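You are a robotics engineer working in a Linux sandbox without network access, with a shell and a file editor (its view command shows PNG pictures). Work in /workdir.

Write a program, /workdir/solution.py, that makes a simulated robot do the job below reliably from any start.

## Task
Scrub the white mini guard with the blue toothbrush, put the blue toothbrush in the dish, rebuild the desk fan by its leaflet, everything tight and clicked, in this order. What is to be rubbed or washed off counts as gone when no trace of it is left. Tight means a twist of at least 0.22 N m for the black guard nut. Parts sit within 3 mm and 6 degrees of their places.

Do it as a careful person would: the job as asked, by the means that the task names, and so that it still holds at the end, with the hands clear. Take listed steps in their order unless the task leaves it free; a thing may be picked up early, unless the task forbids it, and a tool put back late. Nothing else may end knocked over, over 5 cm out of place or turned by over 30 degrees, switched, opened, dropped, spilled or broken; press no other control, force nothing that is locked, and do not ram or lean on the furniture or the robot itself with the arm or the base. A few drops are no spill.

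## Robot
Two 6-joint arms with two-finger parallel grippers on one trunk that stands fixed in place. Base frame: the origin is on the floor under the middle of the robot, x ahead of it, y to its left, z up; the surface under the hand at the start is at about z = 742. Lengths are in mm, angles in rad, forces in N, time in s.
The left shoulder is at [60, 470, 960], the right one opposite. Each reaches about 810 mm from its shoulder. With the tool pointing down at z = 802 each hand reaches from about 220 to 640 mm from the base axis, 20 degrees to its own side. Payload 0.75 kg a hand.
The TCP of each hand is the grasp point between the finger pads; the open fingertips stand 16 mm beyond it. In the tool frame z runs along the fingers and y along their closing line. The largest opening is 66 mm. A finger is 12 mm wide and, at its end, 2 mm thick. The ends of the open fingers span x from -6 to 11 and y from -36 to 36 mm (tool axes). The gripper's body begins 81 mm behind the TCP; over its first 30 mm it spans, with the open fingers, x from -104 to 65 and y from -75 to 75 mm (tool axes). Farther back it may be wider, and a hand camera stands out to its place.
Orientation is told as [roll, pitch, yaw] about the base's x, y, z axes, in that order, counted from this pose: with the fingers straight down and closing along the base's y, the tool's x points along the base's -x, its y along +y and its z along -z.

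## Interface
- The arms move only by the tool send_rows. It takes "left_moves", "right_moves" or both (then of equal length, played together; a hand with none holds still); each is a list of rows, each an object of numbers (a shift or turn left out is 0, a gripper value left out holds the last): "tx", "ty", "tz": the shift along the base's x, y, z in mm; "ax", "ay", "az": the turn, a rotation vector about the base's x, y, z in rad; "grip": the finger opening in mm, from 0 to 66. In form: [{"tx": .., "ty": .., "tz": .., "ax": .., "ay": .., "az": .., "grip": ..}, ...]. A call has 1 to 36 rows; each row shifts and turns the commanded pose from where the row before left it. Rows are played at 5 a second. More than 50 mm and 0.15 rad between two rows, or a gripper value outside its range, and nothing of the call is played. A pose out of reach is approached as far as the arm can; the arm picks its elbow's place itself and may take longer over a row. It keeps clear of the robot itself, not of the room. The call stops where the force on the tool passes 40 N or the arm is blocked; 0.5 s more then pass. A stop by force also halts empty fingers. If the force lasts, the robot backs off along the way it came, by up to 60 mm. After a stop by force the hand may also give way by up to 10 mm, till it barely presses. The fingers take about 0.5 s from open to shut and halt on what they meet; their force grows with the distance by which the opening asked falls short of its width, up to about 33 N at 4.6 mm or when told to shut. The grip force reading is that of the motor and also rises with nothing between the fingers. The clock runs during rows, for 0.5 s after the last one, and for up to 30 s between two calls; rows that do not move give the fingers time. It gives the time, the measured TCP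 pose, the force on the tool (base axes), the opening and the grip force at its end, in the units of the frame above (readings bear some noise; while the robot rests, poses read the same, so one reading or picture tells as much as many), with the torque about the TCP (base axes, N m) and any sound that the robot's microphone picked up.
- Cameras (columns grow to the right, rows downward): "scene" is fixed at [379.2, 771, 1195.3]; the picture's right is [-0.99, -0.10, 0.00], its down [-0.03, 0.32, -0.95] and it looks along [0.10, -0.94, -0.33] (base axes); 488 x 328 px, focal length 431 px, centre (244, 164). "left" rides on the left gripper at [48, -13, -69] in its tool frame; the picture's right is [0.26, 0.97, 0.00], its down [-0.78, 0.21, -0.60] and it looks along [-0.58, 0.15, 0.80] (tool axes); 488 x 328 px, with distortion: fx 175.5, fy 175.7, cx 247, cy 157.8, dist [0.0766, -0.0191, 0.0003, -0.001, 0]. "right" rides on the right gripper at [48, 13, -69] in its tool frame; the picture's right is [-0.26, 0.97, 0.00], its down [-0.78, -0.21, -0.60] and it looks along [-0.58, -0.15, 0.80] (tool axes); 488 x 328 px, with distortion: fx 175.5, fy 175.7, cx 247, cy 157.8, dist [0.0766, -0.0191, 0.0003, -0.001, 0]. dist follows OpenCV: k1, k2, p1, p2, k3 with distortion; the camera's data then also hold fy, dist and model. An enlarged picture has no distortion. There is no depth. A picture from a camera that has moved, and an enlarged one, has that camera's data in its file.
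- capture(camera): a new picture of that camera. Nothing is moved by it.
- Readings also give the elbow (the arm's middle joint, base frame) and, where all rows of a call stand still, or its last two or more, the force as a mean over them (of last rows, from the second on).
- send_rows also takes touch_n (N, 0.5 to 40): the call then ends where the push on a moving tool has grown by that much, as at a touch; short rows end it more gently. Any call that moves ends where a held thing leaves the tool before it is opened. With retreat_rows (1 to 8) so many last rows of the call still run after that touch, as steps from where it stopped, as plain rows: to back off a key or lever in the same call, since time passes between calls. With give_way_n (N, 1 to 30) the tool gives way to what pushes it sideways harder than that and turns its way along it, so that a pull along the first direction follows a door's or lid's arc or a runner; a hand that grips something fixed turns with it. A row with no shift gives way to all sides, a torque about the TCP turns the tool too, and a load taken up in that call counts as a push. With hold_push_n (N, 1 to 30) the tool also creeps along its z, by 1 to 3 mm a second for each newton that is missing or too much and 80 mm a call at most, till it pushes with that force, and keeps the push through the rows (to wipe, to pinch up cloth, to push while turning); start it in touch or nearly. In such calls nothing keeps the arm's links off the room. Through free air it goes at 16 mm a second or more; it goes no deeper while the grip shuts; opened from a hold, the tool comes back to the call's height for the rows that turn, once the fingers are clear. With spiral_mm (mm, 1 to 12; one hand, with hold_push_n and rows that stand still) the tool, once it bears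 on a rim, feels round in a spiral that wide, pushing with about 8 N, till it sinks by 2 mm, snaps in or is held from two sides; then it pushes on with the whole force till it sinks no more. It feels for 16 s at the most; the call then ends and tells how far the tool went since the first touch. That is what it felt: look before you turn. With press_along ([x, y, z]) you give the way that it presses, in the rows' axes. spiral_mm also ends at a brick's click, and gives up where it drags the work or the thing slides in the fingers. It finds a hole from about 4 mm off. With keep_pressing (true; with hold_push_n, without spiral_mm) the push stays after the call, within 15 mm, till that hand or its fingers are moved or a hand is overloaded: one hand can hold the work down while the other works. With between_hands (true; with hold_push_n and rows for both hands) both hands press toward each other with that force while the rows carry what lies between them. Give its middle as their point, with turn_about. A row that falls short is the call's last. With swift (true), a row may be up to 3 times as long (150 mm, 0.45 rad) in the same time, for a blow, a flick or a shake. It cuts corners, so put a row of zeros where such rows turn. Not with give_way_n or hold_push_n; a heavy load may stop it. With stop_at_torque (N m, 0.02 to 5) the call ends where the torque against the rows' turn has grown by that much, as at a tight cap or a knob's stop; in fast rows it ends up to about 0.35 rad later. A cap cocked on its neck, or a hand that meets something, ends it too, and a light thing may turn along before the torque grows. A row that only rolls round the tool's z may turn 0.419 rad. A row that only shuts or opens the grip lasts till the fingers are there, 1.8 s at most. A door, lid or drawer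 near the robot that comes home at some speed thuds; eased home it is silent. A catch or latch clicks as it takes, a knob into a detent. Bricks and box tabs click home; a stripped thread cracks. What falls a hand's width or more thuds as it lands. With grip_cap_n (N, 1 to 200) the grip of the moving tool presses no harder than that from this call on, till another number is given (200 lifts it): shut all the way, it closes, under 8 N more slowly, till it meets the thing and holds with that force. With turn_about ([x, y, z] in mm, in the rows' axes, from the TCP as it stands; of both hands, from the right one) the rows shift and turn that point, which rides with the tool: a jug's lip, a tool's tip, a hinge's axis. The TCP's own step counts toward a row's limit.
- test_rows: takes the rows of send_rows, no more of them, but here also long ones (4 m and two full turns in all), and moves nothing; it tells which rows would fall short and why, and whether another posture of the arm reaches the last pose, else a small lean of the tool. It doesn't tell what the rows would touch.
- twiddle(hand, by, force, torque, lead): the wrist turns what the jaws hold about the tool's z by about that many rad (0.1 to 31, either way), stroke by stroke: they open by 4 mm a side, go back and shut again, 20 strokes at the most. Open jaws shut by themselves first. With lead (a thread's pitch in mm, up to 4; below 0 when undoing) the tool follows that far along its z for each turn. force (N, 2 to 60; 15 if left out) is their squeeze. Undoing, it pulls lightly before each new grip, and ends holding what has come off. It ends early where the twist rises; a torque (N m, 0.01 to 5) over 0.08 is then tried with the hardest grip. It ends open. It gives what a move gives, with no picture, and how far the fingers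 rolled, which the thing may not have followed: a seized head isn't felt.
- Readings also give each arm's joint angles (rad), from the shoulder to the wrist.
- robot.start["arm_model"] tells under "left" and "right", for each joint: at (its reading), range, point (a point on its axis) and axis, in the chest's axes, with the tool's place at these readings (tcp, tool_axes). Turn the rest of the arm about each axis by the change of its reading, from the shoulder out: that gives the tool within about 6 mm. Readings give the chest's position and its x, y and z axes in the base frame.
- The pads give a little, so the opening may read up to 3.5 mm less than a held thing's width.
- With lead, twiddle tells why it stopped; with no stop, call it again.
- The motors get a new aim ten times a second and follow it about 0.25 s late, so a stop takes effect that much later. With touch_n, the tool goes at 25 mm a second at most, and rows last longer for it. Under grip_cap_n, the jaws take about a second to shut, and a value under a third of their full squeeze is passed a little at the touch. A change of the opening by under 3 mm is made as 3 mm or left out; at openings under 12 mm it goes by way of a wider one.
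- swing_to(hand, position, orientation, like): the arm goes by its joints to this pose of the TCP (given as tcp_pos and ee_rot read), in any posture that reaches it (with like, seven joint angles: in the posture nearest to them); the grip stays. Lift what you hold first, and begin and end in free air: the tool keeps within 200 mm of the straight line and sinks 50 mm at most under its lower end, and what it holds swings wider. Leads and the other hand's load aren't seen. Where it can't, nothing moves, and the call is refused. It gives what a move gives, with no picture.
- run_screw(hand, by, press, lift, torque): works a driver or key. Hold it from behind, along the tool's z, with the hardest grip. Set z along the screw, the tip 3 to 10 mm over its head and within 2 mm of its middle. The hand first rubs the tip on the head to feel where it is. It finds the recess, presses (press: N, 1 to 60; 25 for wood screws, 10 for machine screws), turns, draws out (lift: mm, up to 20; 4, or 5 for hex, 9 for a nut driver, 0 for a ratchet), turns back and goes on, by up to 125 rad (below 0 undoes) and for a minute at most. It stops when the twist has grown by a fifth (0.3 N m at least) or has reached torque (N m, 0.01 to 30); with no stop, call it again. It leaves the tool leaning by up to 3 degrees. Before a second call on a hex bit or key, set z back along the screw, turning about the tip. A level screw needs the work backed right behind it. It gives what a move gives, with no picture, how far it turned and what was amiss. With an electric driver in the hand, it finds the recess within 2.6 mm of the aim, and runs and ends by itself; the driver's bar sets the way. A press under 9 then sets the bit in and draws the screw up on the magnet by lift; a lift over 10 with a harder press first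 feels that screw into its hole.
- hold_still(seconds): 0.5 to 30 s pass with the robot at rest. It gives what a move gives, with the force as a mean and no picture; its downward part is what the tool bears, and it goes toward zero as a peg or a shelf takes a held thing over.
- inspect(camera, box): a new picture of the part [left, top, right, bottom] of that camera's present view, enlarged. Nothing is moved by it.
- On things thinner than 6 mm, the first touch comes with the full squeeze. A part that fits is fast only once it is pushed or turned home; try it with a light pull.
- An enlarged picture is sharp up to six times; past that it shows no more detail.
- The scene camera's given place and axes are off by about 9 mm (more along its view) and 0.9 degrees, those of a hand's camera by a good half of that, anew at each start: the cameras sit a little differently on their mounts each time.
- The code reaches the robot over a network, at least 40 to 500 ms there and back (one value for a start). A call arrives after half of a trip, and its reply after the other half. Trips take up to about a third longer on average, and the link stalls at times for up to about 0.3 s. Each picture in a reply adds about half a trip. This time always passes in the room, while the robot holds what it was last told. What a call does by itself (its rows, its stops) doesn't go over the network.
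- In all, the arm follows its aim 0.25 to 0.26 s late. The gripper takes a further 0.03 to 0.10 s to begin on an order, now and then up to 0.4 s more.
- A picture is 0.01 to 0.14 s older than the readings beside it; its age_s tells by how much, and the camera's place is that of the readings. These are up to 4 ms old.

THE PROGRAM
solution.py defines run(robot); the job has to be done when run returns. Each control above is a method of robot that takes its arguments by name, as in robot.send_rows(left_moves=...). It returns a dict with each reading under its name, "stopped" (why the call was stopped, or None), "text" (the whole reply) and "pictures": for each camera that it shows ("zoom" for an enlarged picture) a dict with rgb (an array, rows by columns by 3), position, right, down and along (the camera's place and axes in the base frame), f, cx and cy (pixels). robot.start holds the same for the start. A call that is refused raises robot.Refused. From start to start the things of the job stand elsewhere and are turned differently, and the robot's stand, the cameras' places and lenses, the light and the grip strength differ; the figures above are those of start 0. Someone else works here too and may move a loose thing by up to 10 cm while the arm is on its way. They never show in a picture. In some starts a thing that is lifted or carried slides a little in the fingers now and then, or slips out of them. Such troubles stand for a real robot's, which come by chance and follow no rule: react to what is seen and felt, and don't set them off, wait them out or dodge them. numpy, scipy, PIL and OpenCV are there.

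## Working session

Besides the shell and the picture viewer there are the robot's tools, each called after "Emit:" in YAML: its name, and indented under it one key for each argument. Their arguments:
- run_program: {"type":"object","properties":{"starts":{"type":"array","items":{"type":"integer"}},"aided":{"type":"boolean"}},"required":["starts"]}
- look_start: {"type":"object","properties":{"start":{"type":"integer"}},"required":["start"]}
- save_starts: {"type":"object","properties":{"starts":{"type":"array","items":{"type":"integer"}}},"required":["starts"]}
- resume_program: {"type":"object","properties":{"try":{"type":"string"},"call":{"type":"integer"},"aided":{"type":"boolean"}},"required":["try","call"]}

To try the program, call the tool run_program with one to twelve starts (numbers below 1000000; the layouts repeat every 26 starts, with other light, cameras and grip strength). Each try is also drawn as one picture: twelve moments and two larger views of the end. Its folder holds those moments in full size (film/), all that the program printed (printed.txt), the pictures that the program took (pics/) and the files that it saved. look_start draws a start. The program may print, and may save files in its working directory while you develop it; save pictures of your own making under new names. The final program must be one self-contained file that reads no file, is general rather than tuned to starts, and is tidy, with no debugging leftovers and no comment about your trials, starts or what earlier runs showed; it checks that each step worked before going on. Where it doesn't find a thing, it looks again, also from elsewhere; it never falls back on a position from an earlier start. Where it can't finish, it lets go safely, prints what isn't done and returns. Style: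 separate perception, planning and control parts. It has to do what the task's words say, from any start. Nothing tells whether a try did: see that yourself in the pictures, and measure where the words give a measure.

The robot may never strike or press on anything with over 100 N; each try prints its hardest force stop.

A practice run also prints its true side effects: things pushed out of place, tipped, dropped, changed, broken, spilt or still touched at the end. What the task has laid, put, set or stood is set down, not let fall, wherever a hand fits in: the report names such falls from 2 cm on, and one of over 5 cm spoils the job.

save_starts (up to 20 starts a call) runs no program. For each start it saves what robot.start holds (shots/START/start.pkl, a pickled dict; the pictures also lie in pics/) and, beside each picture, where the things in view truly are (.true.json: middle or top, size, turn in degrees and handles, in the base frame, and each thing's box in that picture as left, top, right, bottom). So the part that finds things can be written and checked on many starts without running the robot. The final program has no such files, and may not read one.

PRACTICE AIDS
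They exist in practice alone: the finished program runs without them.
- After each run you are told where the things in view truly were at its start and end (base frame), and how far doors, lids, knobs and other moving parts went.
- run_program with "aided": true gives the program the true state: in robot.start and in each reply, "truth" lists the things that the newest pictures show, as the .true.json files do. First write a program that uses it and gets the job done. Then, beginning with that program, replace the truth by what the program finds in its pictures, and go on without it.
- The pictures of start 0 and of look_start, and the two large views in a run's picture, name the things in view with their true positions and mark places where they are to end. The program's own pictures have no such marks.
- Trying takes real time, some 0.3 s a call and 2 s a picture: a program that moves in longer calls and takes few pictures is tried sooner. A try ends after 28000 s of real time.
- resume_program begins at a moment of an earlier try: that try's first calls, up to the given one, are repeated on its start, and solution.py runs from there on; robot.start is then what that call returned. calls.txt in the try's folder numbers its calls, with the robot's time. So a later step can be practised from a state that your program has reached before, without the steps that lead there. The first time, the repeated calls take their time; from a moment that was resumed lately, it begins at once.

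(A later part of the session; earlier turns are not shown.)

```bash
cd /workdir && cat src/30_fit.py src/32_find.py src/35_parts.py src/38_bench.py
```

```text
# ======================================================================
# Perception: fitting a part's edges to pictures
# ======================================================================

# A tone is a mix of log red, green and blue that is higher inside an edge than outside it.
LIGHT = np.array([1, 1, 1]) / 3
DARK = -LIGHT
BLACK = np.array([-1.3, -0.2, 0.8])
GREY = np.array([-1.0, 0.0, 1.0])
RED = np.array([1.0, -1.0, 0.0])
ORANGE = np.array([1.2, -0.3, -0.8])
YELLOW = np.array([0.3, 0.7, -0.9])
TEAL = np.array([-1.0, 0.8, 0.3])
BLUE = np.array([-0.8, 0.0, 1.0])

NEAR, FAR = 1, -1


def edge_rows(tone, points, along, outward=(0, 0, 0), radius=0.0, side=0):
    """Samples of an edge that is sharp, or rounded about the points by a radius."""
    rows = np.zeros((len(points), 15))
    rows[:, 0:3], rows[:, 3:6], rows[:, 6:9], rows[:, 9:12] = points, along, outward, tone
    rows[:, 12], rows[:, 13] = radius, side
    return rows


def both_outlines(rows):
    return np.vstack([rows + np.eye(15)[14] * flank for flank in (2, -2)])


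def ring(tone, r, z, count=36, x=0.0, y=0.0, side=0, wire=0.0):
    """A level circle; with a side, only its half that is NEAR to or FAR from the camera."""
    out = spokes(count)
    rows = edge_rows(tone, r * out + [x, y, z], np.cross(UP, out), out, wire, side)
    return both_outlines(rows) if wire else rows


def spaced(a, b, count):
    return np.linspace(a, b, 2 * count + 1)[1::2]


def rod(tone, a, b, radius, count=6):
    return both_outlines(edge_rows(tone, spaced(a, b, count), unit(np.subtract(b, a)), radius=radius))


def flanks(tone, corners, spacing, radius=0.0):
    """Edges through these corners and through their mirror images in y = 0, the tone between them."""
    rows = []
    for mirror in (1, -1):
        line = np.array(corners, float) * [1, mirror, 1] - [0, mirror * radius, 0]
        rows += [edge_rows(tone, spaced(a, b, math.ceil(norm(b - a) / spacing)), unit(b - a),
                           mirror * unit(np.cross(UP, b - a)), radius) for a, b in zip(line, line[1:])]
    return np.vstack(rows)


def drum(tone, r, bottom, top, count=36):
    return np.vstack([ring(tone, r, top, count, side=FAR), ring(tone, r, bottom, count, side=NEAR),
                      rod(tone, (0, 0, bottom), (0, 0, top), r, count // 8)])


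class Profiles:
    """How strongly the tone falls at each distance across each visible edge sample."""

    STEPS = np.linspace(-1, 1, 61)

    def __init__(self, edges, T, views, reach):
        self.offsets = self.STEPS * reach
        found = [self.of_view(edges, T, view) for view in views]
        self.points, self.normals, self.fall, self.pixel, self.rows = (np.concatenate(c) for c in zip(*found))
        self.moves = np.hstack([self.normals, np.cross(self.points - T[:3, 3], self.normals)])

    def of_view(self, edges, T, view):
        points, along, outward = apply(T, edges[:, :3]), edges[:, 3:6] @ T[:3, :3].T, edges[:, 6:9] @ T[:3, :3].T
        sight = unit(points - view.eye)
        normals = unit(np.cross(along, sight))
        normals *= np.sign(edges[:, 14] + (normals * outward).sum(1))[:, None]
        points = points + normals * edges[:, 12:13]
        facing = edges[:, 13] * (outward * sight).sum(1) * np.sign(sight @ T[:3, 2]) >= 0
        rows = np.flatnonzero(facing & view.in_picture(points) & ~view.behind_fingers(points))
        points, normals = points[rows], normals[rows]
        pixel = view.to_camera(points)[:, 2] / view.lens.focal[0]
        if not len(rows):
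            return points, normals, np.zeros((0, len(self.offsets))), pixel, rows
        step = self.offsets[1] - self.offsets[0]
        blur = max(step, 0.8 * np.median(pixel))
        lines = points[:, None] + self.offsets[:, None] * normals[:, None]
        colours = sum(view.sample(view.log_colour, lines + k * blur * along[rows, None]) for k in (-1, 0, 1)) / 3
        tones = np.einsum("nsc,nc->ns", colours, edges[rows, 9:12])
        fall = -3 * blur / step * ndimage.gaussian_filter1d(tones, blur / step, order=1, mode="nearest")
        return points, normals, np.maximum(fall, 0), pixel, rows

    def best_shift(self, twists):
        """The twist, of those given, that puts most of the edges on a fall of their tone."""
        index = np.rint((twists @ self.moves.T - self.offsets[0]) / (self.offsets[1] - self.offsets[0]))
        worth = np.pad(self.fall / (self.fall + 0.3), ((0, 0), (1, 1)))
        index = np.clip(index.astype(int) + 1, 0, worth.shape[1] - 1)
        return twists[worth[np.arange(len(worth)), index].sum(1).argmax()]

    def peaks(self, window):
        """Offset and strength of the strongest fall near each sample."""
        fall, rows = self.fall, np.arange(len(self.fall))
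        crest = (fall[:, 1:-1] >= fall[:, :-2]) & (fall[:, 1:-1] > fall[:, 2:])
        k = 1 + (crest * fall[:, 1:-1] * np.exp(-0.5 * (self.offsets[1:-1] / window[:, None]) ** 2)).argmax(1)
        a, b, c = fall[rows, k - 1], fall[rows, k], fall[rows, k + 1]
        fraction = np.clip(0.5 * (a - c) / np.minimum(a - 2 * b + c, -1e-9), -1, 1)
        return self.offsets[k] + fraction * (self.offsets[1] - self.offsets[0]), b * crest[rows, k - 1]


Fit = collections.namedtuple("Fit", "pose share")


def fit_edges(edges, guess, views, freedom, reach=8.0):
    """The pose near the guess at which the edges match the pictures, and the share of them that do.

    The rows of `freedom` are the twists by which the guess may well be off.
    """
    T, profiles = guess, Profiles(edges, guess, views, 1.3 * reach)
    if len(profiles.rows) < 12:
        return Fit(guess, 0.0)
    effect = np.abs(freedom @ profiles.moves.T).max(1)
    ways = [i for i in np.argsort(-effect)[:3] if effect[i] > 1.5]
    if ways:
        steps = [np.linspace(-1, 1, 17) * min(2.5, reach / effect[i]) for i in ways]
        T = nudged(T, profiles.best_shift(np.array(list(itertools.product(*steps))) @ freedom[ways]))
    firmness = np.linalg.inv(freedom.T @ freedom)
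    for window in (2.5, 2.0, 1.5, 1.0, 0.7, 0.5, 0.4):
        profiles = Profiles(edges, T, views, 2.5 * window + 4 * np.median(profiles.pixel))
        if len(profiles.rows) < 12:
            return Fit(guess, 0.0)
        slack = window + profiles.pixel
        offsets, strength = profiles.peaks(slack)
        weight = np.minimum(strength / 0.2, 1) ** 2 / (1 + (2 * offsets / slack) ** 2) ** 2 / (0.3 + 0.5 * profiles.pixel) ** 2
        J = profiles.moves
        T = nudged(T, np.linalg.solve(J.T * weight @ J + firmness, J.T * weight @ offsets - firmness @ difference(T, guess)))
    return Fit(T, float(np.mean((np.abs(offsets) < 0.5 + 0.7 * profiles.pixel) & (strength > 0.08))))


def leeway(shift, height, tilt, turn):
    return np.diag([shift, shift, height, tilt, tilt, turn])


def play_in_fingers(tool, origin):
    """The twists by which a held part, with its origin here, may have slid or pivoted."""
    axes, lever = tool[:3, :3].T, origin - apply(tool, [2.5, 0, 10])
    twists = np.block([[axes, np.zeros((3, 3))], [np.cross(axes, lever), axes]])
    return twists * np.array([2.5, 0.8, 2.0, 0.03, 0.06, 0.03])[:, None]


# ======================================================================
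# Perception: finding parts on the bench
# ======================================================================

def marks(tone, contrast, z, inside, outside):
    """Pairs of places at a height z, the tone being higher by the contrast at the first of each."""
    inside, outside = np.broadcast_arrays(np.array(inside, float)[..., :2], np.array(outside, float)[..., :2])
    return [(tuple(tone / contrast), z, a, b) for a, b in zip(inside, outside)]


def halo(tone, contrast, z, inside, outside, count=12):
    return marks(tone, contrast, z, inside * spokes(count), outside * spokes(count))


def stripe(tone, contrast, z, xs, inside, outside):
    return marks(tone, contrast, z, [(x, s * inside) for x in xs for s in (1, -1)],
                 [(x, s * outside) for x in xs for s in (1, -1)])


class Mosaic:
    """An area seen from straight above: for each height, the median of several views."""

    CELL = 2.5

    def __init__(self, views, low, high, floor):
        self.views, self.floor = views, floor
        self.grid = np.stack(np.meshgrid(*(np.arange(a, b, self.CELL) for a, b in zip(low, high)), [0.0],
                                         indexing="ij"), -1)[:, :, 0]
        self.levels = {}
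        self.gains = np.zeros((len(views), 1, 1, 3), np.float32)
        sparse_stack = self.stack(self.grid[::4, ::4] + floor * UP)
        for _ in range(3):
            excess = sparse_stack - self.gains - self.median(sparse_stack - self.gains)
            self.gains[:, 0, 0] += np.nan_to_num(self.median(excess.reshape(len(views), -1, 3).swapaxes(0, 1)))

    @staticmethod
    def median(stack):
        ordered, count = np.sort(stack, 0), np.isfinite(stack).sum(0, keepdims=True)
        return (np.take_along_axis(ordered, count // 2, 0) + np.take_along_axis(ordered, (count - 1) // 2, 0))[0] / 2

    def stack(self, points):
        return np.array([np.where((view.shows(points) & (unit(view.eye - points)[..., 2] > 0.5))[..., None],
                                  view.sample(view.log_colour, points), np.nan) for view in self.views])

    def level(self, z):
        if z not in self.levels:
            self.levels[z] = self.median(self.stack(self.grid + (self.floor + z) * UP) - self.gains)
        return self.levels[z]

    def matches(self, pattern, yaws, count, allowed):
        """The best of the allowed places for a pattern of marks, as (score, pose)."""
        rim = int(max(norm(p) for mark in pattern for p in mark[2:]) / self.CELL) + 2
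        tones = {(tone, z): np.pad(self.level(z) @ np.float32(tone), rim, constant_values=np.nan)
                 for tone, z in {mark[:2] for mark in pattern}}
        rows, columns = self.grid.shape[:2]
        scores = np.zeros((len(yaws), rows, columns), np.float32)
        for score, yaw in zip(scores, yaws):
            for tone, z, *places in pattern:
                (i, j), (k, m) = np.rint(np.array(places) @ rot_z(yaw)[:2, :2].T / self.CELL).astype(int) + rim
                contrast = tones[tone, z][i:i + rows, j:j + columns] - tones[tone, z][k:k + rows, m:m + columns]
                score += np.clip(cv2.patchNaNs(contrast, 0), -0.5, 1) / len(pattern)
        scores = ndimage.gaussian_filter(scores, 0.6, mode=("wrap", "nearest", "nearest"))
        best, found = np.where(allowed(self.grid), scores.max(0), -1), []
        for _ in range(count):
            i, j = np.unravel_index(best.argmax(), best.shape)
            found.append((float(best[i, j]), upright(self.grid[i, j] + self.floor * UP, yaws[scores[:, i, j].argmax()])))
            best[norm(self.grid - self.grid[i, j]) < 18] = -1
        return found


# ======================================================================
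# Perception: the parts, each with its origin under its middle
# ======================================================================

Grasp = collections.namedtuple("Grasp", "tool cost")


@dataclasses.dataclass(eq=False)
class Part:
    name: str
    radius: float
    height: float
    period: float           # the turn after which it looks the same; 0 if it is round
    pattern: list           # marks by which it is found
    edges: np.ndarray       # edges by which it is measured
    solids: list
    grasps: tuple = ()
    width: float = 0.0      # the fingers' opening when they hold it
    opening: float = 0.0    # their opening when they come and go


def round_grasps(z, depth, leans, yaws=(0.0,)):
    return tuple(Grasp(pinch([0, 0, z], lean, yaw, depth), 3 * lean ** 2) for lean in leans for yaw in yaws)


MOTOR_TOP, TAB_TOP, PIN_REACH = 94.5, 38.0, 113.0
SMALL_LEANS = (-0.15, 0, 0.15, 0.3, 0.45, 0.6, 0.75)

MOTOR = Part(
    "motor", 80, 144, 2 * math.pi,
    halo(LIGHT, 0.6, 95, 36, 48, 16) + stripe(LIGHT, 0.5, 38, (62, 70, 78), 3, 22),
    np.vstack([ring(LIGHT, 41.4, MOTOR_TOP, 60, side=FAR), ring(LIGHT, 41.4, MOTOR_TOP, 32, side=NEAR),
               rod(DARK, (0, 0, MOTOR_TOP + 21), (0, 0, MOTOR_TOP + 30), 3, 4)]
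              + [rod(DARK, (27 * s, 0, MOTOR_TOP + 1), (27 * s, 0, MOTOR_TOP + 6), 2.5, 2) for s in BOTH]
              + [ring(LIGHT, 2.6, 11.5, 6, 46 * s, 46 * t) for s in BOTH for t in BOTH]),
    [solid(0, 12, half=(58, 58)), solid(0, 66, half=(22, 57)), solid(0, MOTOR_TOP, r=42),
     solid(28, 56, 52, r=12.5), solid(20, 47, 70, r=12.5), solid(9, 37, 86, r=12.5),
     solid(90, 114, r=12), solid(114, 144, r=3), solid(90, 103, half=(27, 0), r=2.5)])

WHITE_GUARD = Part(
    "white mini guard", 122, 38, math.pi,
    halo(LIGHT, 0.5, 3, 31, 44, 10) + halo(LIGHT, 0.4, 3, 19, 5, 6) + stripe(LIGHT, 0.4, 38, (-119, -108, 108, 119), 5, 17),
    np.vstack([ring(LIGHT, 37.1, 2, 48), ring(LIGHT, 100, 36, 48, wire=2.1), ring(LIGHT, 74, 6, 24, wire=1.3)]
              + [flanks(LIGHT, [(x, 9, TAB_TOP), (x + 15, 9, TAB_TOP)], 3) for x in (103, -118)]
              + [rod(DARK, (PIN_REACH * s, 0, TAB_TOP), (PIN_REACH * s, 0, 46), 3, 4) for s in BOTH]
              + [ring(DARK, 3.4, 2, 8, 27 * s) for s in BOTH]),
    [solid(0, 3, r=37), solid(3, 7, r=75), solid(6, 20, r=93, hole=78), solid(16, 38, r=102, hole=94)]
    + [solid(33, TAB_TOP, 111 * s, half=(11, 9)) for s in BOTH] + [solid(TAB_TOP, 54, PIN_REACH * s, r=3) for s in BOTH],
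    tuple(Grasp(pose(rot_z(math.pi * k / 8)) @ pose(rot_y(0.43), [100, 0, 36]) @ pinch([0, 0, 0], lean, s * math.pi / 2, 20),
                8 * lean ** 2) for k in (1, 3, 5, 7) for s in BOTH for lean in (0, 0.25, 0.5)),
    width=2.1, opening=26)

TEAL_GUARD = Part(
    "teal front guard", 122, 46, math.pi,
    halo(TEAL, 0.4, 3, 100, 109, 16) + stripe(TEAL, 0.5, 3, (-118, -109, 109, 118), 4, 17),
    np.vstack([ring(-TEAL, 14.3, 46, 30), ring(TEAL, 100.3, 2, 48, wire=2.5), ring(TEAL, 74, 25, 16, wire=1.4)]
              + [ring(tone, r, z, 16, PIN_REACH * s, side=side) for s in BOTH
                 for tone, r, z, side in ((TEAL, 9, 4, FAR), (TEAL, 9, 0, NEAR), (-TEAL, 4.1, 4, NEAR))]),
    [solid(0, 12, r=103), solid(10, 22, r=94), solid(20, 28, r=78), solid(26, 33, r=48), solid(32, 46, r=19)]
    + [solid(0, 4, PIN_REACH * s, r=9) for s in BOTH],
    round_grasps(41, 3.5, (0, 0.3, 0.45, 0.6, 0.7, 0.8, 0.9), np.arange(12) * math.pi / 12), width=36, opening=58)

IMPELLER = Part(
    "yellow impeller", 24, 40, 0,
    halo(YELLOW, 0.4, 20, 66, 84, 24) + halo(YELLOW, 0.5, 38, 10, 100, 12),
    np.vstack([ring(LIGHT, 18, 40, 24, side=NEAR), ring(DARK, 15.8, 40), ring(LIGHT, 10.1, 40, 24), ring(DARK, 3.3, 40, 12)]),
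    [solid(0, 40, r=18), solid(1, 22, r=76)],
    round_grasps(33, 6, (0, 0.2, 0.4, 0.55, 0.7, 0.8, 0.9)), width=34.3, opening=56)

NUT = Part(
    "black guard nut", 24, 14, 0,
    halo(DARK, 0.4, 11, 16, 28) + halo(GREY, 0.22, 11, 17, 27),
    drum(BLACK, 20.8, 0, 14, 48), [solid(0, 14, r=21)],
    round_grasps(9, 2.5, SMALL_LEANS), width=40.6, opening=53)

CAP = Part(
    "orange rim cap", 12, 16, 0,
    halo(ORANGE, 0.7, 11, 4, 18) + halo(RED, 0.22, 11, 5, 18),
    drum(ORANGE, 7.9, 0, 15), [solid(0, 16, r=8)],
    round_grasps(10.5, 3, SMALL_LEANS), width=14.8, opening=26)

HANDLE_GRASP = Grasp(pinch([-46, 0, 20.5], 0.75), 0.0)
HEAD_GRASP = Grasp(pinch([82, 0, 9], 0.2, math.pi), 0.0)
BRISTLE_TIP = np.array([94.0, 0.0, 3.0])

BRUSH = Part(
    "blue toothbrush", 98, 28, 2 * math.pi,
    stripe(BLUE, 0.9, 20, (-80, -60, -40, -20, 0), 3, 14) + stripe(BLUE, 0.9, 11, (45, 68, 84), 1.5, 14)
    + marks(BLUE, 0.8, 20, [(-82, 0), (84, 0), (-42, 5), (-42, -5)], [(-106, 0), (108, 0), (42, 6), (42, -6)]),
    np.vstack([flanks(BLUE, [(-93, 1.6, 23.5), (-80, 4.7, 24), (-68, 6.2, 24)], 3, 1.5),
               flanks(BLUE, [(-68, 6.2, 24), (-54, 7, 24), (-31, 6.2, 24), (-8, 7, 24), (12, 5, 24), (24, 3.7, 21),
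                             (38, 3.3, 15), (56, 3.4, 14)], 6, 2.5),
               flanks(BLUE, [(56, 3.4, 14), (68, 5.8, 14), (86, 6.2, 14), (91, 4.7, 14), (93, 2.2, 14)], 3, 2)]),
    [solid(20, 28, x, half=(6, 0), r=6) for x in (-83, -59, -35, -11, 13)]
    + [solid(12, 23, 35, half=(6, 0), r=4), solid(11, 17, 55, half=(6, 0), r=4), solid(3, 17, 80, half=(9, 0), r=6)],
    (HANDLE_GRASP,), width=11.5, opening=26)

DISH = Part(
    "dish", 116, 13, math.pi,
    stripe(LIGHT, 0.4, 3, (-90, -45, 0, 45, 90), 17, 35)
    + marks(LIGHT, 0.4, 3, [(99 * s, 10 * t) for s in BOTH for t in BOTH], [(119 * s, 10 * t) for s in BOTH for t in BOTH]),
    np.vstack([rod(LIGHT, (-100, 28 * s, 12), (100, 28 * s, 12), 1.3, 12) for s in BOTH]
              + [rod(LIGHT, (111 * s, -20, 12), (111 * s, 20, 12), 1.3, 5) for s in BOTH]),
    [solid(0, 3, half=(110, 27)), solid(0, 13, half=(100, 17), r=13, hole=7)])

BRUSH_REST = [solid(0, 6, -26, half=(47, 13)), solid(0, 19, -66, half=(4, 13)), solid(0, 19, 10, half=(4, 13))]

# The leaflets and the other jobs' gear stand round the mat; both are given from the motor.
MAT = np.array([[-170.0, -185.0], [350.0, 420.0]])
SURROUNDINGS = [block((foot + step, 600), ys, 1.75 * next_step)
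                for foot, ys in ((348, (-112, 316)), (196, (447, 900)))
                for step, next_step in itertools.pairwise((0, 15, 35, 60, 85, 115, 160))]
SURROUNDINGS += [block((-170, 55), (432, 900), 30), solid(0, 9, 120, 467, r=35), solid(0, 68, 120, 467, r=27),
                 solid(0, 150, 120, 467, r=12), block((-60, 600), (570, 900), 105),
                 block((-10, 600), (-900, -210), 10), block((-10, 600), (-900, -360), 80)]
ROBOT_STAND = block((-300, 182), (-700, 700), 835)


# ======================================================================
# Perception: what lies where
# ======================================================================

@dataclasses.dataclass(eq=False)
class Thing:
    part: Part
    pose: np.ndarray = None
    came_from: np.ndarray = None
    lost: bool = False
    mounted: bool = False

    @property
    def middle(self):
        return apply(self.pose, 0.6 * self.part.height * UP)


class Bench:
    """The things of the job, as they were last seen."""

    AREA = np.array([[200.0, -500.0], [870.0, 480.0]])

    def __init__(self):
        self.things = [Thing(part) for part in (MOTOR, WHITE_GUARD, TEAL_GUARD, IMPELLER, BRUSH, DISH, NUT, CAP, CAP)]
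        self.motor, self.white, self.teal, self.impeller, self.brush, self.dish, self.nut, *self.caps = self.things
        self.plane = np.array([0.0, 0.0, TABLE_Z])
        self.fixtures = np.array([ROBOT_STAND])

    def floor(self, p):
        return self.plane @ [p[0] - 500, p[1], 1]

    def standing(self, p, yaw=0.0):
        return upright([p[0], p[1], self.floor(p)], yaw)

    def solids(self, *without):
        return np.vstack([self.fixtures] + [placed(t.part.solids, t.pose) for t in self.things
                                            if t.pose is not None and t not in without])

    def on_mat(self, points):
        if self.motor.pose is None:
            return True
        offset = points[..., :2] - self.motor.pose[:2, 3]
        return ((offset > MAT[0]) & (offset < MAT[1])).all(-1)

    def find(self, thing, mosaic, views, allowed):
        """Looks for a thing in a mosaic and measures it in the views; tells whether it was there."""
        part = thing.part
        twins = [t.middle for t in self.things if t.part is part and t is not thing and t.pose is not None]
        yaws = np.arange(0, part.period, 6 / part.radius) if part.period else [0.0]
        best, found = 0.25, None
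        for score, guess in mosaic.matches(part.pattern, yaws, 4, allowed):
            if score > max(0.52, best) and all(norm(guess[:3, 3] - twin) > 17 for twin in twins):
                fit = fit_edges(part.edges, guess, views, leeway(4, 2, 0.005, 0.04 if part.period else 0.001), 10)
                if score ** 2 * fit.share > best:
                    best, found = score ** 2 * fit.share, fit.pose
        if found is not None:
            thing.pose = found
        return found is not None

    def take_stock(self, wide, narrow):
        """Finds the things that are still missing in the views of a survey."""
        mosaic = Mosaic(wide, *self.AREA, self.plane[2])
        for thing in self.things:
            if thing.pose is None:
                self.find(thing, mosaic, narrow, self.on_mat)
        return [t for t in self.things if t.pose is None]

    def furnish(self):
        """Sets the table's plane and the fixed obstacles, once every thing has been found."""
        feet = np.array([t.pose[:3, 3] for t in (self.motor, self.white, self.teal, self.impeller, self.nut)])
        rows = np.vstack([np.column_stack([feet[:, :2] - [500, 0], np.ones(len(feet))]), 120 * np.eye(3)[:2]])
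        self.plane = np.linalg.lstsq(rows, np.r_[feet[:, 2], 0, 0], rcond=None)[0]
        self.fixtures = np.vstack([ROBOT_STAND, placed(SURROUNDINGS, upright(self.motor.pose[:3, 3])),
                                   placed(BRUSH_REST, self.brush.pose)])


SECTORS = 8


def dustiness(view, guard):
    """For each sector of the white guard's floor, how much its picture varies along the spokes."""
    levels = []
    for k in range(SECTORS):
        angles = (k + np.linspace(0.14, 0.86, 70)) * 2 * math.pi / SECTORS
        points = apply(guard, np.arange(45, 68, 0.5)[:, None, None] * np.array([heading(a) for a in angles]) + 4 * UP)
        grey, seen = view.sample(view.log_colour, points).mean(-1), view.shows(points)
        grey = ndimage.uniform_filter(grey, 2)
        levels.append(np.abs(grey[4:] - grey[:-4])[seen[4:]].mean() if seen.mean() > 0.4 else math.nan)
    return np.array(levels)
```

```bash
cd /workdir && cat src/50_plan.py src/60_arm.py
```

```text
# ======================================================================
# Planning: postures and routes
# ======================================================================

class Trouble(Exception):
    """A step did not go as planned; it may be tried again."""


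REACH = 600.0
ROUTE_MARGIN = 22.0


@functools.lru_cache(maxsize=None)
def hand_points(opening):
    """Points on the gripper's surface, in the tool frame."""
    points = [(x, s * (opening / 2 + y), z) for s in BOTH
              for z, back, front, thick in ((16, -3, 8, 2), (8, -6, 10, 6), (0, -9, 13, 10), (-20, -17, 19, 16), (-44, -27, 27, 24))
              for x, y in ((back, 0), (front, 0), (back / 2, thick), (front / 2, thick))]
    points += [(s * x, y, z) for s in BOTH for x, z in ((18, -75), (30, -95)) for y in (-75, -45, -15, 15, 45, 75)]
    points += [(x, s * 24, z) for s in BOTH for x, z in ((50, -68), (65, -79), (65, -95), (-55, -92), (-82, -92), (-106, -92), (-114, -135))]
    return np.vstack([points] + [38 * spokes(6) + z * UP for z in (-130, -175, -225)])


def strain(kin, T):
    """How awkward a tool pose is for an arm; infinite if the arm can't take it."""
    stretch = math.hypot(*kin.wrist(T))
    if stretch > REACH:
        return math.inf
    q = kin.joints(T)
    if (q < kin.LOW).any() or (q > kin.HIGH).any():
        return math.inf
    return (max(0.0, stretch - 550) / 28) ** 2 + 0.15 * (q[3] ** 2 + q[5] ** 2) + 20 * max(0.0, 0.5 - q[4]) ** 2


def crowding(points, solids, wanted=12.0):
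    """A cost that grows as the points come nearer to the solids than is wanted."""
    return float(((np.maximum(0, wanted - gaps(points, solids)) / wanted) ** 3).sum()) * 12


def posture_cost(kin, T, opening, solids, floor):
    """The cost of bringing the hand to T along its fingers and of lifting it from there."""
    if math.hypot(*(kin.wrist(T) + 25 * UP)) > REACH or (cost := strain(kin, T)) == math.inf:
        return math.inf
    points = apply(T, hand_points(opening))
    fingers = hand_points(opening)[:, 2] > -50
    if points[fingers, 2].min() < floor + 1 or points[~fingers, 2].min() < floor + 12:
        return math.inf
    tight = crowding(np.vstack([points, points - 30 * T[:3, 2]]), solids)
    return math.inf if tight > 12 and gaps(points, solids).min() < -0.5 else cost + tight


def within_reach(kin, T, slack=0.5):
    """T, drawn in level toward the shoulder if the arm is too short for it."""
    wrist = kin.wrist(T)
    share = math.sqrt(max(0.0, (REACH + slack) ** 2 - wrist[2] ** 2)) / norm(wrist[:2])
    return shifted(T, wrist * [1, 1, 0] * min(0.0, share - 1))


def vertical(kin, T, z):
    """Poses from T up to the height z."""
    return [within_reach(kin, P) for P in [T] + between(T, raised(T, max(0.0, z - T[2, 3])), 10, 1)]


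def sweep(kin, A, B):
    """Poses from A to B that keep a held thing level, turning the way that suits the wrist."""
    def split(T):
        M = T[:3, :3] @ TOOL_DOWN
        yaw = math.atan2(M[1, 0] - M[0, 1], M[0, 0] + M[1, 1])
        return np.r_[T[:3, 3], rotvec(rot_z(-yaw) @ M), yaw]

    def poses(turn):
        count = 2 + int(max(norm(b[:3] - a[:3]) / 14, norm(b[3:6] - a[3:6]) / 0.05, abs(turn) / 0.1))
        return [within_reach(kin, pose(rot_z(v[6]) @ rot(v[3:6]) @ TOOL_DOWN, v[:3]))
                for v in np.linspace(a, np.r_[b[:6], a[6] + turn], count)]

    a, b = split(A), split(B)
    short = wrap(b[6] - a[6])
    for turn in (short, short - math.copysign(2 * math.pi, short)):
        path = poses(turn)
        if np.abs(np.diff([kin.joints(T) for T in path], axis=0)).max() < 1.2:
            return path
    return None


def way_out(kin, T, points, solids):
    """The pose beside T, or T itself, from which the hand can rise most freely."""
    def cost(shift):
        start = within_reach(kin, shifted(T, shift))
        path = between(T, start, 10, 1) + vertical(kin, start, TABLE_Z + 210)[1:]
        return sum(crowding(apply(P, points), solids, 9.0) for P in path) + 0.02 * norm(shift)

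    nearest = np.min([gaps(apply(P, points), solids) for P in vertical(kin, T, TABLE_Z + 210)], axis=0)
    if (nearest > np.minimum(gaps(apply(T, points), solids) - 1, 6)).all():
        return T
    shifts = [np.zeros(3)] + [d * way + 3 * UP for d in (15, 35, 60, 90) for way in spokes(12)]
    return within_reach(kin, shifted(T, min(shifts, key=cost)))


def route(kin, start, goal, points, solids, floor):
    """Legs of poses that take these points of the tool from start to goal, no higher than need be."""
    ends = [way_out(kin, T, points, solids) for T in (start, goal)]
    solids = np.vstack([solids, block((0, 1500), (-1500, 1500), floor)])
    best, legs = -math.inf, None
    for z in np.arange(min(start[2, 3], goal[2, 3], 1090), 1100, 15):
        up, down = (vertical(kin, T, z) for T in ends)
        across = sweep(kin, up[-1], down[-1])
        if across is None:
            continue
        room = gaps(np.vstack([apply(T, points) for T in across]), solids).min()
        if room > best + 1:
            best, legs = room, [[start, up[0]], up, across, down[::-1], [down[0], goal]]
        if room >= ROUTE_MARGIN:
            break
    if best < 3:
        raise Trouble("there is no free way for the hand")
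    return [leg for leg in legs if norm(difference(leg[0], leg[-1]) * [1, 1, 1, 100, 100, 100]) > 0.5]


def vantage(kin, target, distance, points, solids, turn=0.0, lean=0.0, aim=0.13):
    """A free tool pose from which the hand's camera sees the target, about as turned and leaning as asked."""
    def view_from(yaw, slant, far):
        R = tool_rotation(bearing(target - kin.shoulder) + yaw, slant)
        return pose(R, target - R @ (kin.mount[:3, 3] + far * unit([-aim, -0.04 * kin.sign, 1])))

    def cost(choice):
        T = view_from(*choice)
        away = 12 * (choice[0] - turn) ** 2 + 25 * (choice[1] - lean) ** 2 + (choice[2] - distance) / 12
        return away + strain(kin, T) + 4 * crowding(apply(T, points), solids, 35.0)

    choice = min(itertools.product((turn, turn * 0.6, turn * 0.3), np.arange(-0.1, 1.0, 0.1),
                                   distance + np.array([0, 30, 70, 120])), key=cost)
    return within_reach(kin, view_from(*choice))


# ======================================================================
# Planning: which hand takes what, how, and by way of where
# ======================================================================

Leg = collections.namedtuple("Leg", "cost side grasp start end")


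def alike(part, T, count):
    """The poses in which a part lies just as it does at T; so many if it is round."""
    return [T @ pose(rot_z(turn)) for turn in np.arange(0, 2 * math.pi - 0.01, part.period or 2 * math.pi / count)]


def least(holds):
    return min((cost for cost, _ in holds.values()), default=math.inf)


class Planner:
    FERRY_COST = 7.0

    def __init__(self, bench, kins):
        self.bench, self.kins = bench, kins

    def holds(self, part, T, solids, yaws=60):
        """For each hand and grasp that can hold a part lying at T: the least cost, and the pose that has it."""
        found, poses, floor = {}, alike(part, T, yaws), self.bench.floor(T[:3, 3])
        solids = solids[gaps(apply(T, [50 * UP]), solids) < 160 + part.radius]
        for side, kin in self.kins.items():
            for index, grasp in enumerate(part.grasps):
                costs = [posture_cost(kin, P @ grasp.tool, part.opening, solids, floor) for P in poses]
                if min(costs) < math.inf:
                    found[side, index] = (min(costs) + grasp.cost / 2, poses[int(np.argmin(costs))])
        return found

    @staticmethod
    def best_leg(part, taking, leaving):
        legs = [Leg(taking[key][0] + leaving[key][0], key[0], part.grasps[key[1]], taking[key][1], leaving[key][1])
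                for key in taking if key in leaving]
        return min(legs, key=lambda leg: leg.cost, default=Leg(math.inf, None, None, None, None))

    def spots(self, part, solids):
        """Free places on the mat for a part, well apart, each with its cost."""
        corner, points, found = self.bench.motor.pose[:2, 3] + MAT + [[35, 20], [-110, -20]], outline(part.solids), []
        for yaw in np.arange(0, part.period or 0.1, math.pi / 6):
            poses = [self.bench.standing(p, yaw) for p in itertools.product(*(np.arange(a, b, 16) for a, b in corner.T))]
            room = np.array([gaps(apply(T, points), solids).min() for T in poses])
            chosen = []
            for i in np.argsort(-room):
                if room[i] > 9 and all(norm(poses[i][:2, 3] - T[:2, 3]) > 35 for T, _ in chosen):
                    chosen.append((poses[i], 25 / room[i]))
            found += chosen
        return found

    def by_way_of_mat(self, thing, seat, solids, later):
        """The best leg to a place on the mat, costed with the leg that goes on from there among `later` solids."""
        part = thing.part
        taking, seating = self.holds(part, thing.pose, solids), self.holds(part, seat, later)
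        best = self.best_leg(part, {}, {})
        for spot, cost in self.spots(part, later):
            onward = self.holds(part, spot, later, 16)
            cost += self.FERRY_COST + min(self.best_leg(part, onward, seating).cost,
                                          math.inf if later is solids else least(onward) + 2 * self.FERRY_COST)
            if cost < best.cost:
                leg = self.best_leg(part, taking, onward if later is solids else self.holds(part, spot, solids, 16))
                best = min(best, leg._replace(cost=leg.cost + cost), key=lambda leg: leg.cost)
        return best

    def next_leg(self, thing, seat):
        """The next carry that brings a thing toward its seat, and whether it ends there."""
        part, solids = thing.part, self.bench.solids(thing)
        direct = self.best_leg(part, self.holds(part, thing.pose, solids), self.holds(part, seat, solids))
        if direct.cost > self.FERRY_COST + 3:
            ferry = self.by_way_of_mat(thing, seat, solids, solids)
            if ferry.cost < direct.cost:
                return ferry, False
        if direct.cost == math.inf:
            raise Trouble(f"no hand can bring the {part.name} to its place")
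        return direct, True

    def clearing_leg(self, thing, seat, cover):
        """A carry that takes a thing out from where `cover` will overhang it; None if it can stay."""
        solids = self.bench.solids(thing)
        later = np.vstack([solids, cover])
        now, then = (least(self.holds(thing.part, thing.pose, s)) for s in (solids, later))
        above = apply(thing.pose, np.outer(np.arange(0, 200, 10), UP))
        if then < now + 3 and gaps(above, cover).min() > thing.part.radius + 20:
            return None
        leg = self.by_way_of_mat(thing, seat, solids, later)
        return leg if leg.cost < math.inf else None

    def fingertip_press(self, thing):
        """The hand and tool pose with which shut fingers best touch the top of a part."""
        top, solids = apply(thing.pose, thing.part.height * UP), self.bench.solids(thing)
        options = [(side, lean, pose(tool_rotation(yaw, lean), top) @ pose(p=[-min(7.0, 2.5 + 25 * lean), 0, -16]))
                   for side in SIDES for lean in np.arange(0, 0.8, 0.1) for yaw in np.arange(-3, 3, 0.25)]
        side, _, T = min(options, key=lambda o: 10 * o[1] ** 2 + posture_cost(self.kins[o[0]], o[2], 0, solids, TABLE_Z))
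        return side, T

    def stroke(self, side, held, sector):
        """Tool poses at the two ends of a brush stroke along the spokes of a sector of the white guard."""
        kin, guard, solids = self.kins[side], self.bench.white.pose, self.bench.solids(self.bench.brush)
        ends = apply(guard, np.outer([43, 67], spokes(SECTORS)[sector]) + 2 * UP)
        handle = outline(BRUSH.solids[:-1])
        hand = apply(held, hand_points(BRUSH.width))

        def brush_poses(choice):
            R = rot_z(bearing(kin.shoulder - guard[:3, 3]) + choice[0]) @ rot_y(choice[1])
            return [pose(R, end - R @ BRISTLE_TIP) for end in ends]

        def cost(choice):
            return sum(strain(kin, T @ held) + crowding(apply(raised(T, 4), handle), solids, 9.0)
                       + crowding(apply(raised(T, 6), hand), solids, 9.0) + 6 * (choice[1] - 0.25) ** 2
                       for T in brush_poses(choice))

        choice = min(itertools.product(np.arange(-1.5, 1.6, 0.25), np.arange(0.2, 0.62, 0.05)), key=cost)
        return cost(choice), [T @ held for T in brush_poses(choice)]


# ======================================================================
# Control: the arms
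# ======================================================================

class Link:
    """The robot, its newest readings and the sounds that it has heard."""

    MAX_ROWS = 36

    def __init__(self, robot):
        self.robot = robot
        self.readings = robot.start
        self.sounds = []

    def call(self, name, **arguments):
        try:
            reply = getattr(self.robot, name)(**arguments)
        except self.robot.Refused as refusal:
            raise Trouble(f"the robot refused {name}: {refusal}") from refusal
        if "left_tcp_pos" in reply:
            self.readings = reply
        if reply.get("heard"):
            self.sounds.append(str(reply["heard"]))
        return reply

    def play(self, aims, rest=0, **options):
        """Sends each arm through its commanded poses; returns why that was stopped, or None."""
        rows = {arm: arm.rows(poses) for arm, poses in aims.items()}
        count = max(map(len, rows.values())) + rest
        for queue in rows.values():
            queue += [(queue[-1][0], {})] * (count - len(queue))
        for first in range(0, count, self.MAX_ROWS):
            batch = {arm: queue[first:first + self.MAX_ROWS] for arm, queue in rows.items()}
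            moves = {f"{arm.side}_moves": [row for _, row in queue] for arm, queue in batch.items()}
            stopped = self.call("send_rows", **moves, **options)["stopped"]
            for arm, queue in batch.items():
                arm.command = arm.read_pose if stopped else queue[-1][0]
            if stopped:
                return stopped
        return None


def eased(count):
    """Shares of a way, one for each row, that start and end gently."""
    u = (np.arange(count) + 1) / count
    return 0.4 * u + 0.6 * u * u * (3 - 2 * u)


class Arm:
    """Moves one hand in true poses, making up for its joints' sag and friction."""

    STIFFNESS = np.array([43.0, 265.0, 227.0, 78.0, 37.0, 10.4])
    STEADY_BOX = [70, 0, 418, 234]

    def __init__(self, link, side):
        self.link, self.side = link, side
        self.kin = Kinematics(side)
        self.lens = Lens(link.robot.start["pictures"][side])
        self.parking = pose(tool_rotation(0), [300, -450 * self.kin.sign, 1010])
        self.command = None
        self.lead = np.zeros(6)
        self.load = None
        self.grasp = None

    def reading(self, name):
        return self.link.readings[f"{self.side}_{name}"]

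    @property
    def read_pose(self):
        return pose(Rotation.from_euler("xyz", self.reading("ee_rot")).as_matrix() @ TOOL_DOWN, self.reading("tcp_pos"))

    @property
    def joints(self):
        return self.kin.joints(self.read_pose) + self.kin.joint_error

    @property
    def pose(self):
        return self.kin.forward(self.joints)

    @property
    def opening(self):
        return self.reading("gripper_width")

    @property
    def points(self):
        """Points on the hand and on what it holds, in the tool frame."""
        points = hand_points(round(self.opening))
        return points if self.load is None else np.vstack([points, apply(inverse(self.grasp), outline(self.load.part.solids))])

    def sag_and_band(self, q):
        """Middle and half width of the range by which a joint's aim leads it without moving it."""
        tool, points, axes = self.kin.chain(q)
        masses = (0.8 * (points[1] + 0.7 * (points[2] - points[1])) + 0.75 * (points[2] + 0.62 * (points[3] - points[2]))
                  + 0.85 * (points[3] + 75 * tool[:3, 2]) - 2.4 * points[1])
        torque = np.cross(masses, -9.81 * UP) @ axes[1] / 1000
        return np.array([0, -2.8 * torque, -6, 0, 0, 0]) / 1000, np.array([2, 2 * abs(torque) + 0.5, 8, 3, 4, 2]) / 1000

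    def anchor(self):
        """Gives the arm an aim that is known to the program, where it stands."""
        q = self.kin.joints(self.read_pose)
        aim = self.kin.forward(q + self.sag_and_band(q)[0])
        self.link.call("swing_to", hand=self.side, position=aim[:3, 3].tolist(),
                       orientation=Rotation.from_matrix(aim[:3, :3] @ TOOL_DOWN).as_euler("xyz").tolist())
        self.command = aim

    def aims(self, joint_path):
        """Commanded poses that take the arm through these true joint angles."""
        out, before = [], self.joints
        for q in joint_path:
            sag, band = self.sag_and_band(q)
            self.lead = np.clip(self.lead + (q - before) / 0.001, -1, 1)
            out.append(self.kin.forward(q - self.kin.joint_error + sag + 0.7 * band * self.lead))
            before = q
        return out

    def rows(self, aims):
        out, before = [], self.command
        for aim in aims:
            for T in between(before, aim, 48.0, 0.145):
                out.append((T, as_row(difference(T, before))))
                before = T
        return out

    def send(self, aims, rest=0):
        stopped = self.link.play({self: aims}, rest)
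        if stopped:
            raise Trouble(f"the {self.side} hand was stopped: {stopped}")

    def follow(self, path, speed):
        """Goes along closely spaced poses, at `speed` mm a row."""
        joints = np.array([self.kin.joints(T) for T in path])
        steps = np.maximum(norm(np.diff([T[:3, 3] for T in path], axis=0)), 230 * np.abs(np.diff(joints, axis=0)).max(1))
        way = np.r_[0, np.cumsum(steps)]
        stations = way[-1] * eased(math.ceil(way[-1] / speed) + 1)
        self.send(self.aims(np.column_stack([np.interp(stations, way, q) for q in joints.T])))

    def line(self, T, speed=12.0):
        self.follow([self.pose] + [within_reach(self.kin, P, 3) for P in between(self.pose, T, 8, 0.05)], speed)

    def settle(self, T, tolerance=0.6, tries=8):
        """Eases the hand onto a pose nearby, against its joints' friction."""
        scale = np.array([1, 1, 1, 60, 60, 60])
        for _ in range(tries):
            error = difference(T, self.pose)
            if norm(error[:3]) < tolerance and norm(error[3:]) < 0.02 * tolerance:
                return
            q = self.joints
            sag, band = self.sag_and_band(q)
            J = self.kin.jacobian(q) * scale[:, None]
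            damping = np.diag([120, 60, 60, 10, 10, 10]) * (1.0 if norm(error[:3]) < 2.5 else 0.2)
            step = np.linalg.solve(J.T @ J + damping ** 2, J.T @ (error * scale))
            lead = self.kin.joints(self.command) + self.kin.joint_error - q - sag
            way = np.sign(step) * (np.abs(step) * norm(J.T) > 0.15)
            lead = np.where(way != 0, way * np.clip(way * lead + 0.08 * band, 0.55 * band, 2 * band) + step, 0.7 * lead)
            self.lead = np.clip(lead / band, -1, 1)
            self.send([self.kin.forward(q + sag + lead - self.kin.joint_error)])

    def reach(self, T, speed=8.0, tolerance=0.6, tries=8):
        self.line(T, speed)
        self.settle(T, tolerance, tries)

    def relax(self):
        """Takes the push off whatever the hand bears on."""
        self.lead[:] = 0
        self.send(self.aims([self.joints]))

    def press(self, limit, done):
        """Presses straight down where the hand touches, harder and harder until `done` or the limit in N."""
        start = self.pose
        self.line(raised(start, -4), 3)
        q = self.joints
        pushed = self.kin.jacobian(q, apply(start, [0, 0, 14]))[2] / -1000 / self.STIFFNESS
        lowered = self.kin.joints(raised(self.pose, -1)) - q
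        aim = self.kin.joints(self.command)
        for force in np.arange(3, 1.4 * limit, 3):
            if done() or norm(self.reading("ft_force")) > limit or norm(difference(self.pose, start)[:3]) > 5:
                break
            self.send([self.kin.forward(aim + force * (0.72 * pushed + 0.35 * lowered))])
        self.relax()

    def roll(self, angle, step, sink=0.0, **options):
        """Turns the hand about its fingers' axis; returns why that was stopped, or None."""
        count = math.ceil(abs(angle) / step) or 1
        twist = np.outer([sink, angle], self.command[:3, 2]).ravel()
        stopped = self.link.call("send_rows", **{f"{self.side}_moves": [as_row(twist / count)] * count}, **options)["stopped"]
        self.command = self.read_pose if stopped else nudged(self.command, twist)
        return stopped

    def set_fingers(self, opening, force=200):
        rows = [{"grip": float(opening)}] + [{}] * (1 if opening else 2)
        if self.link.call("send_rows", **{f"{self.side}_moves": rows}, grip_cap_n=force)["stopped"]:
            self.command = self.read_pose

    def pause(self):
        self.link.call("hold_still", seconds=0.5)

    def picture(self):
        return View(self.link.call("capture", camera=self.side)["pictures"][self.side], self.kin, self.opening)

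    def enlarged(self, box):
        return View(self.link.call("inspect", camera=self.side, box=box)["pictures"]["zoom"], self.kin, self.opening)

    def close_up(self, point, radius):
        """An enlarged picture of what lies within the radius of a point."""
        ahead = apply(inverse(self.pose @ self.kin.mount), point)
        across = unit(np.cross([0, 1, 0], ahead))
        down = unit(np.cross(ahead, across))
        pixels = self.lens.project(ahead + radius * np.array([across, -across, down, -down]))
        low = np.clip(pixels.min(0), 0, self.lens.size - 60)
        high = np.clip(pixels.max(0), low + 55, self.lens.size)
        return self.enlarged([int(v) for v in (*low, *high)])


def as_row(twist):
    return dict(zip(("tx", "ty", "tz", "ax", "ay", "az"), twist.tolist()))
```

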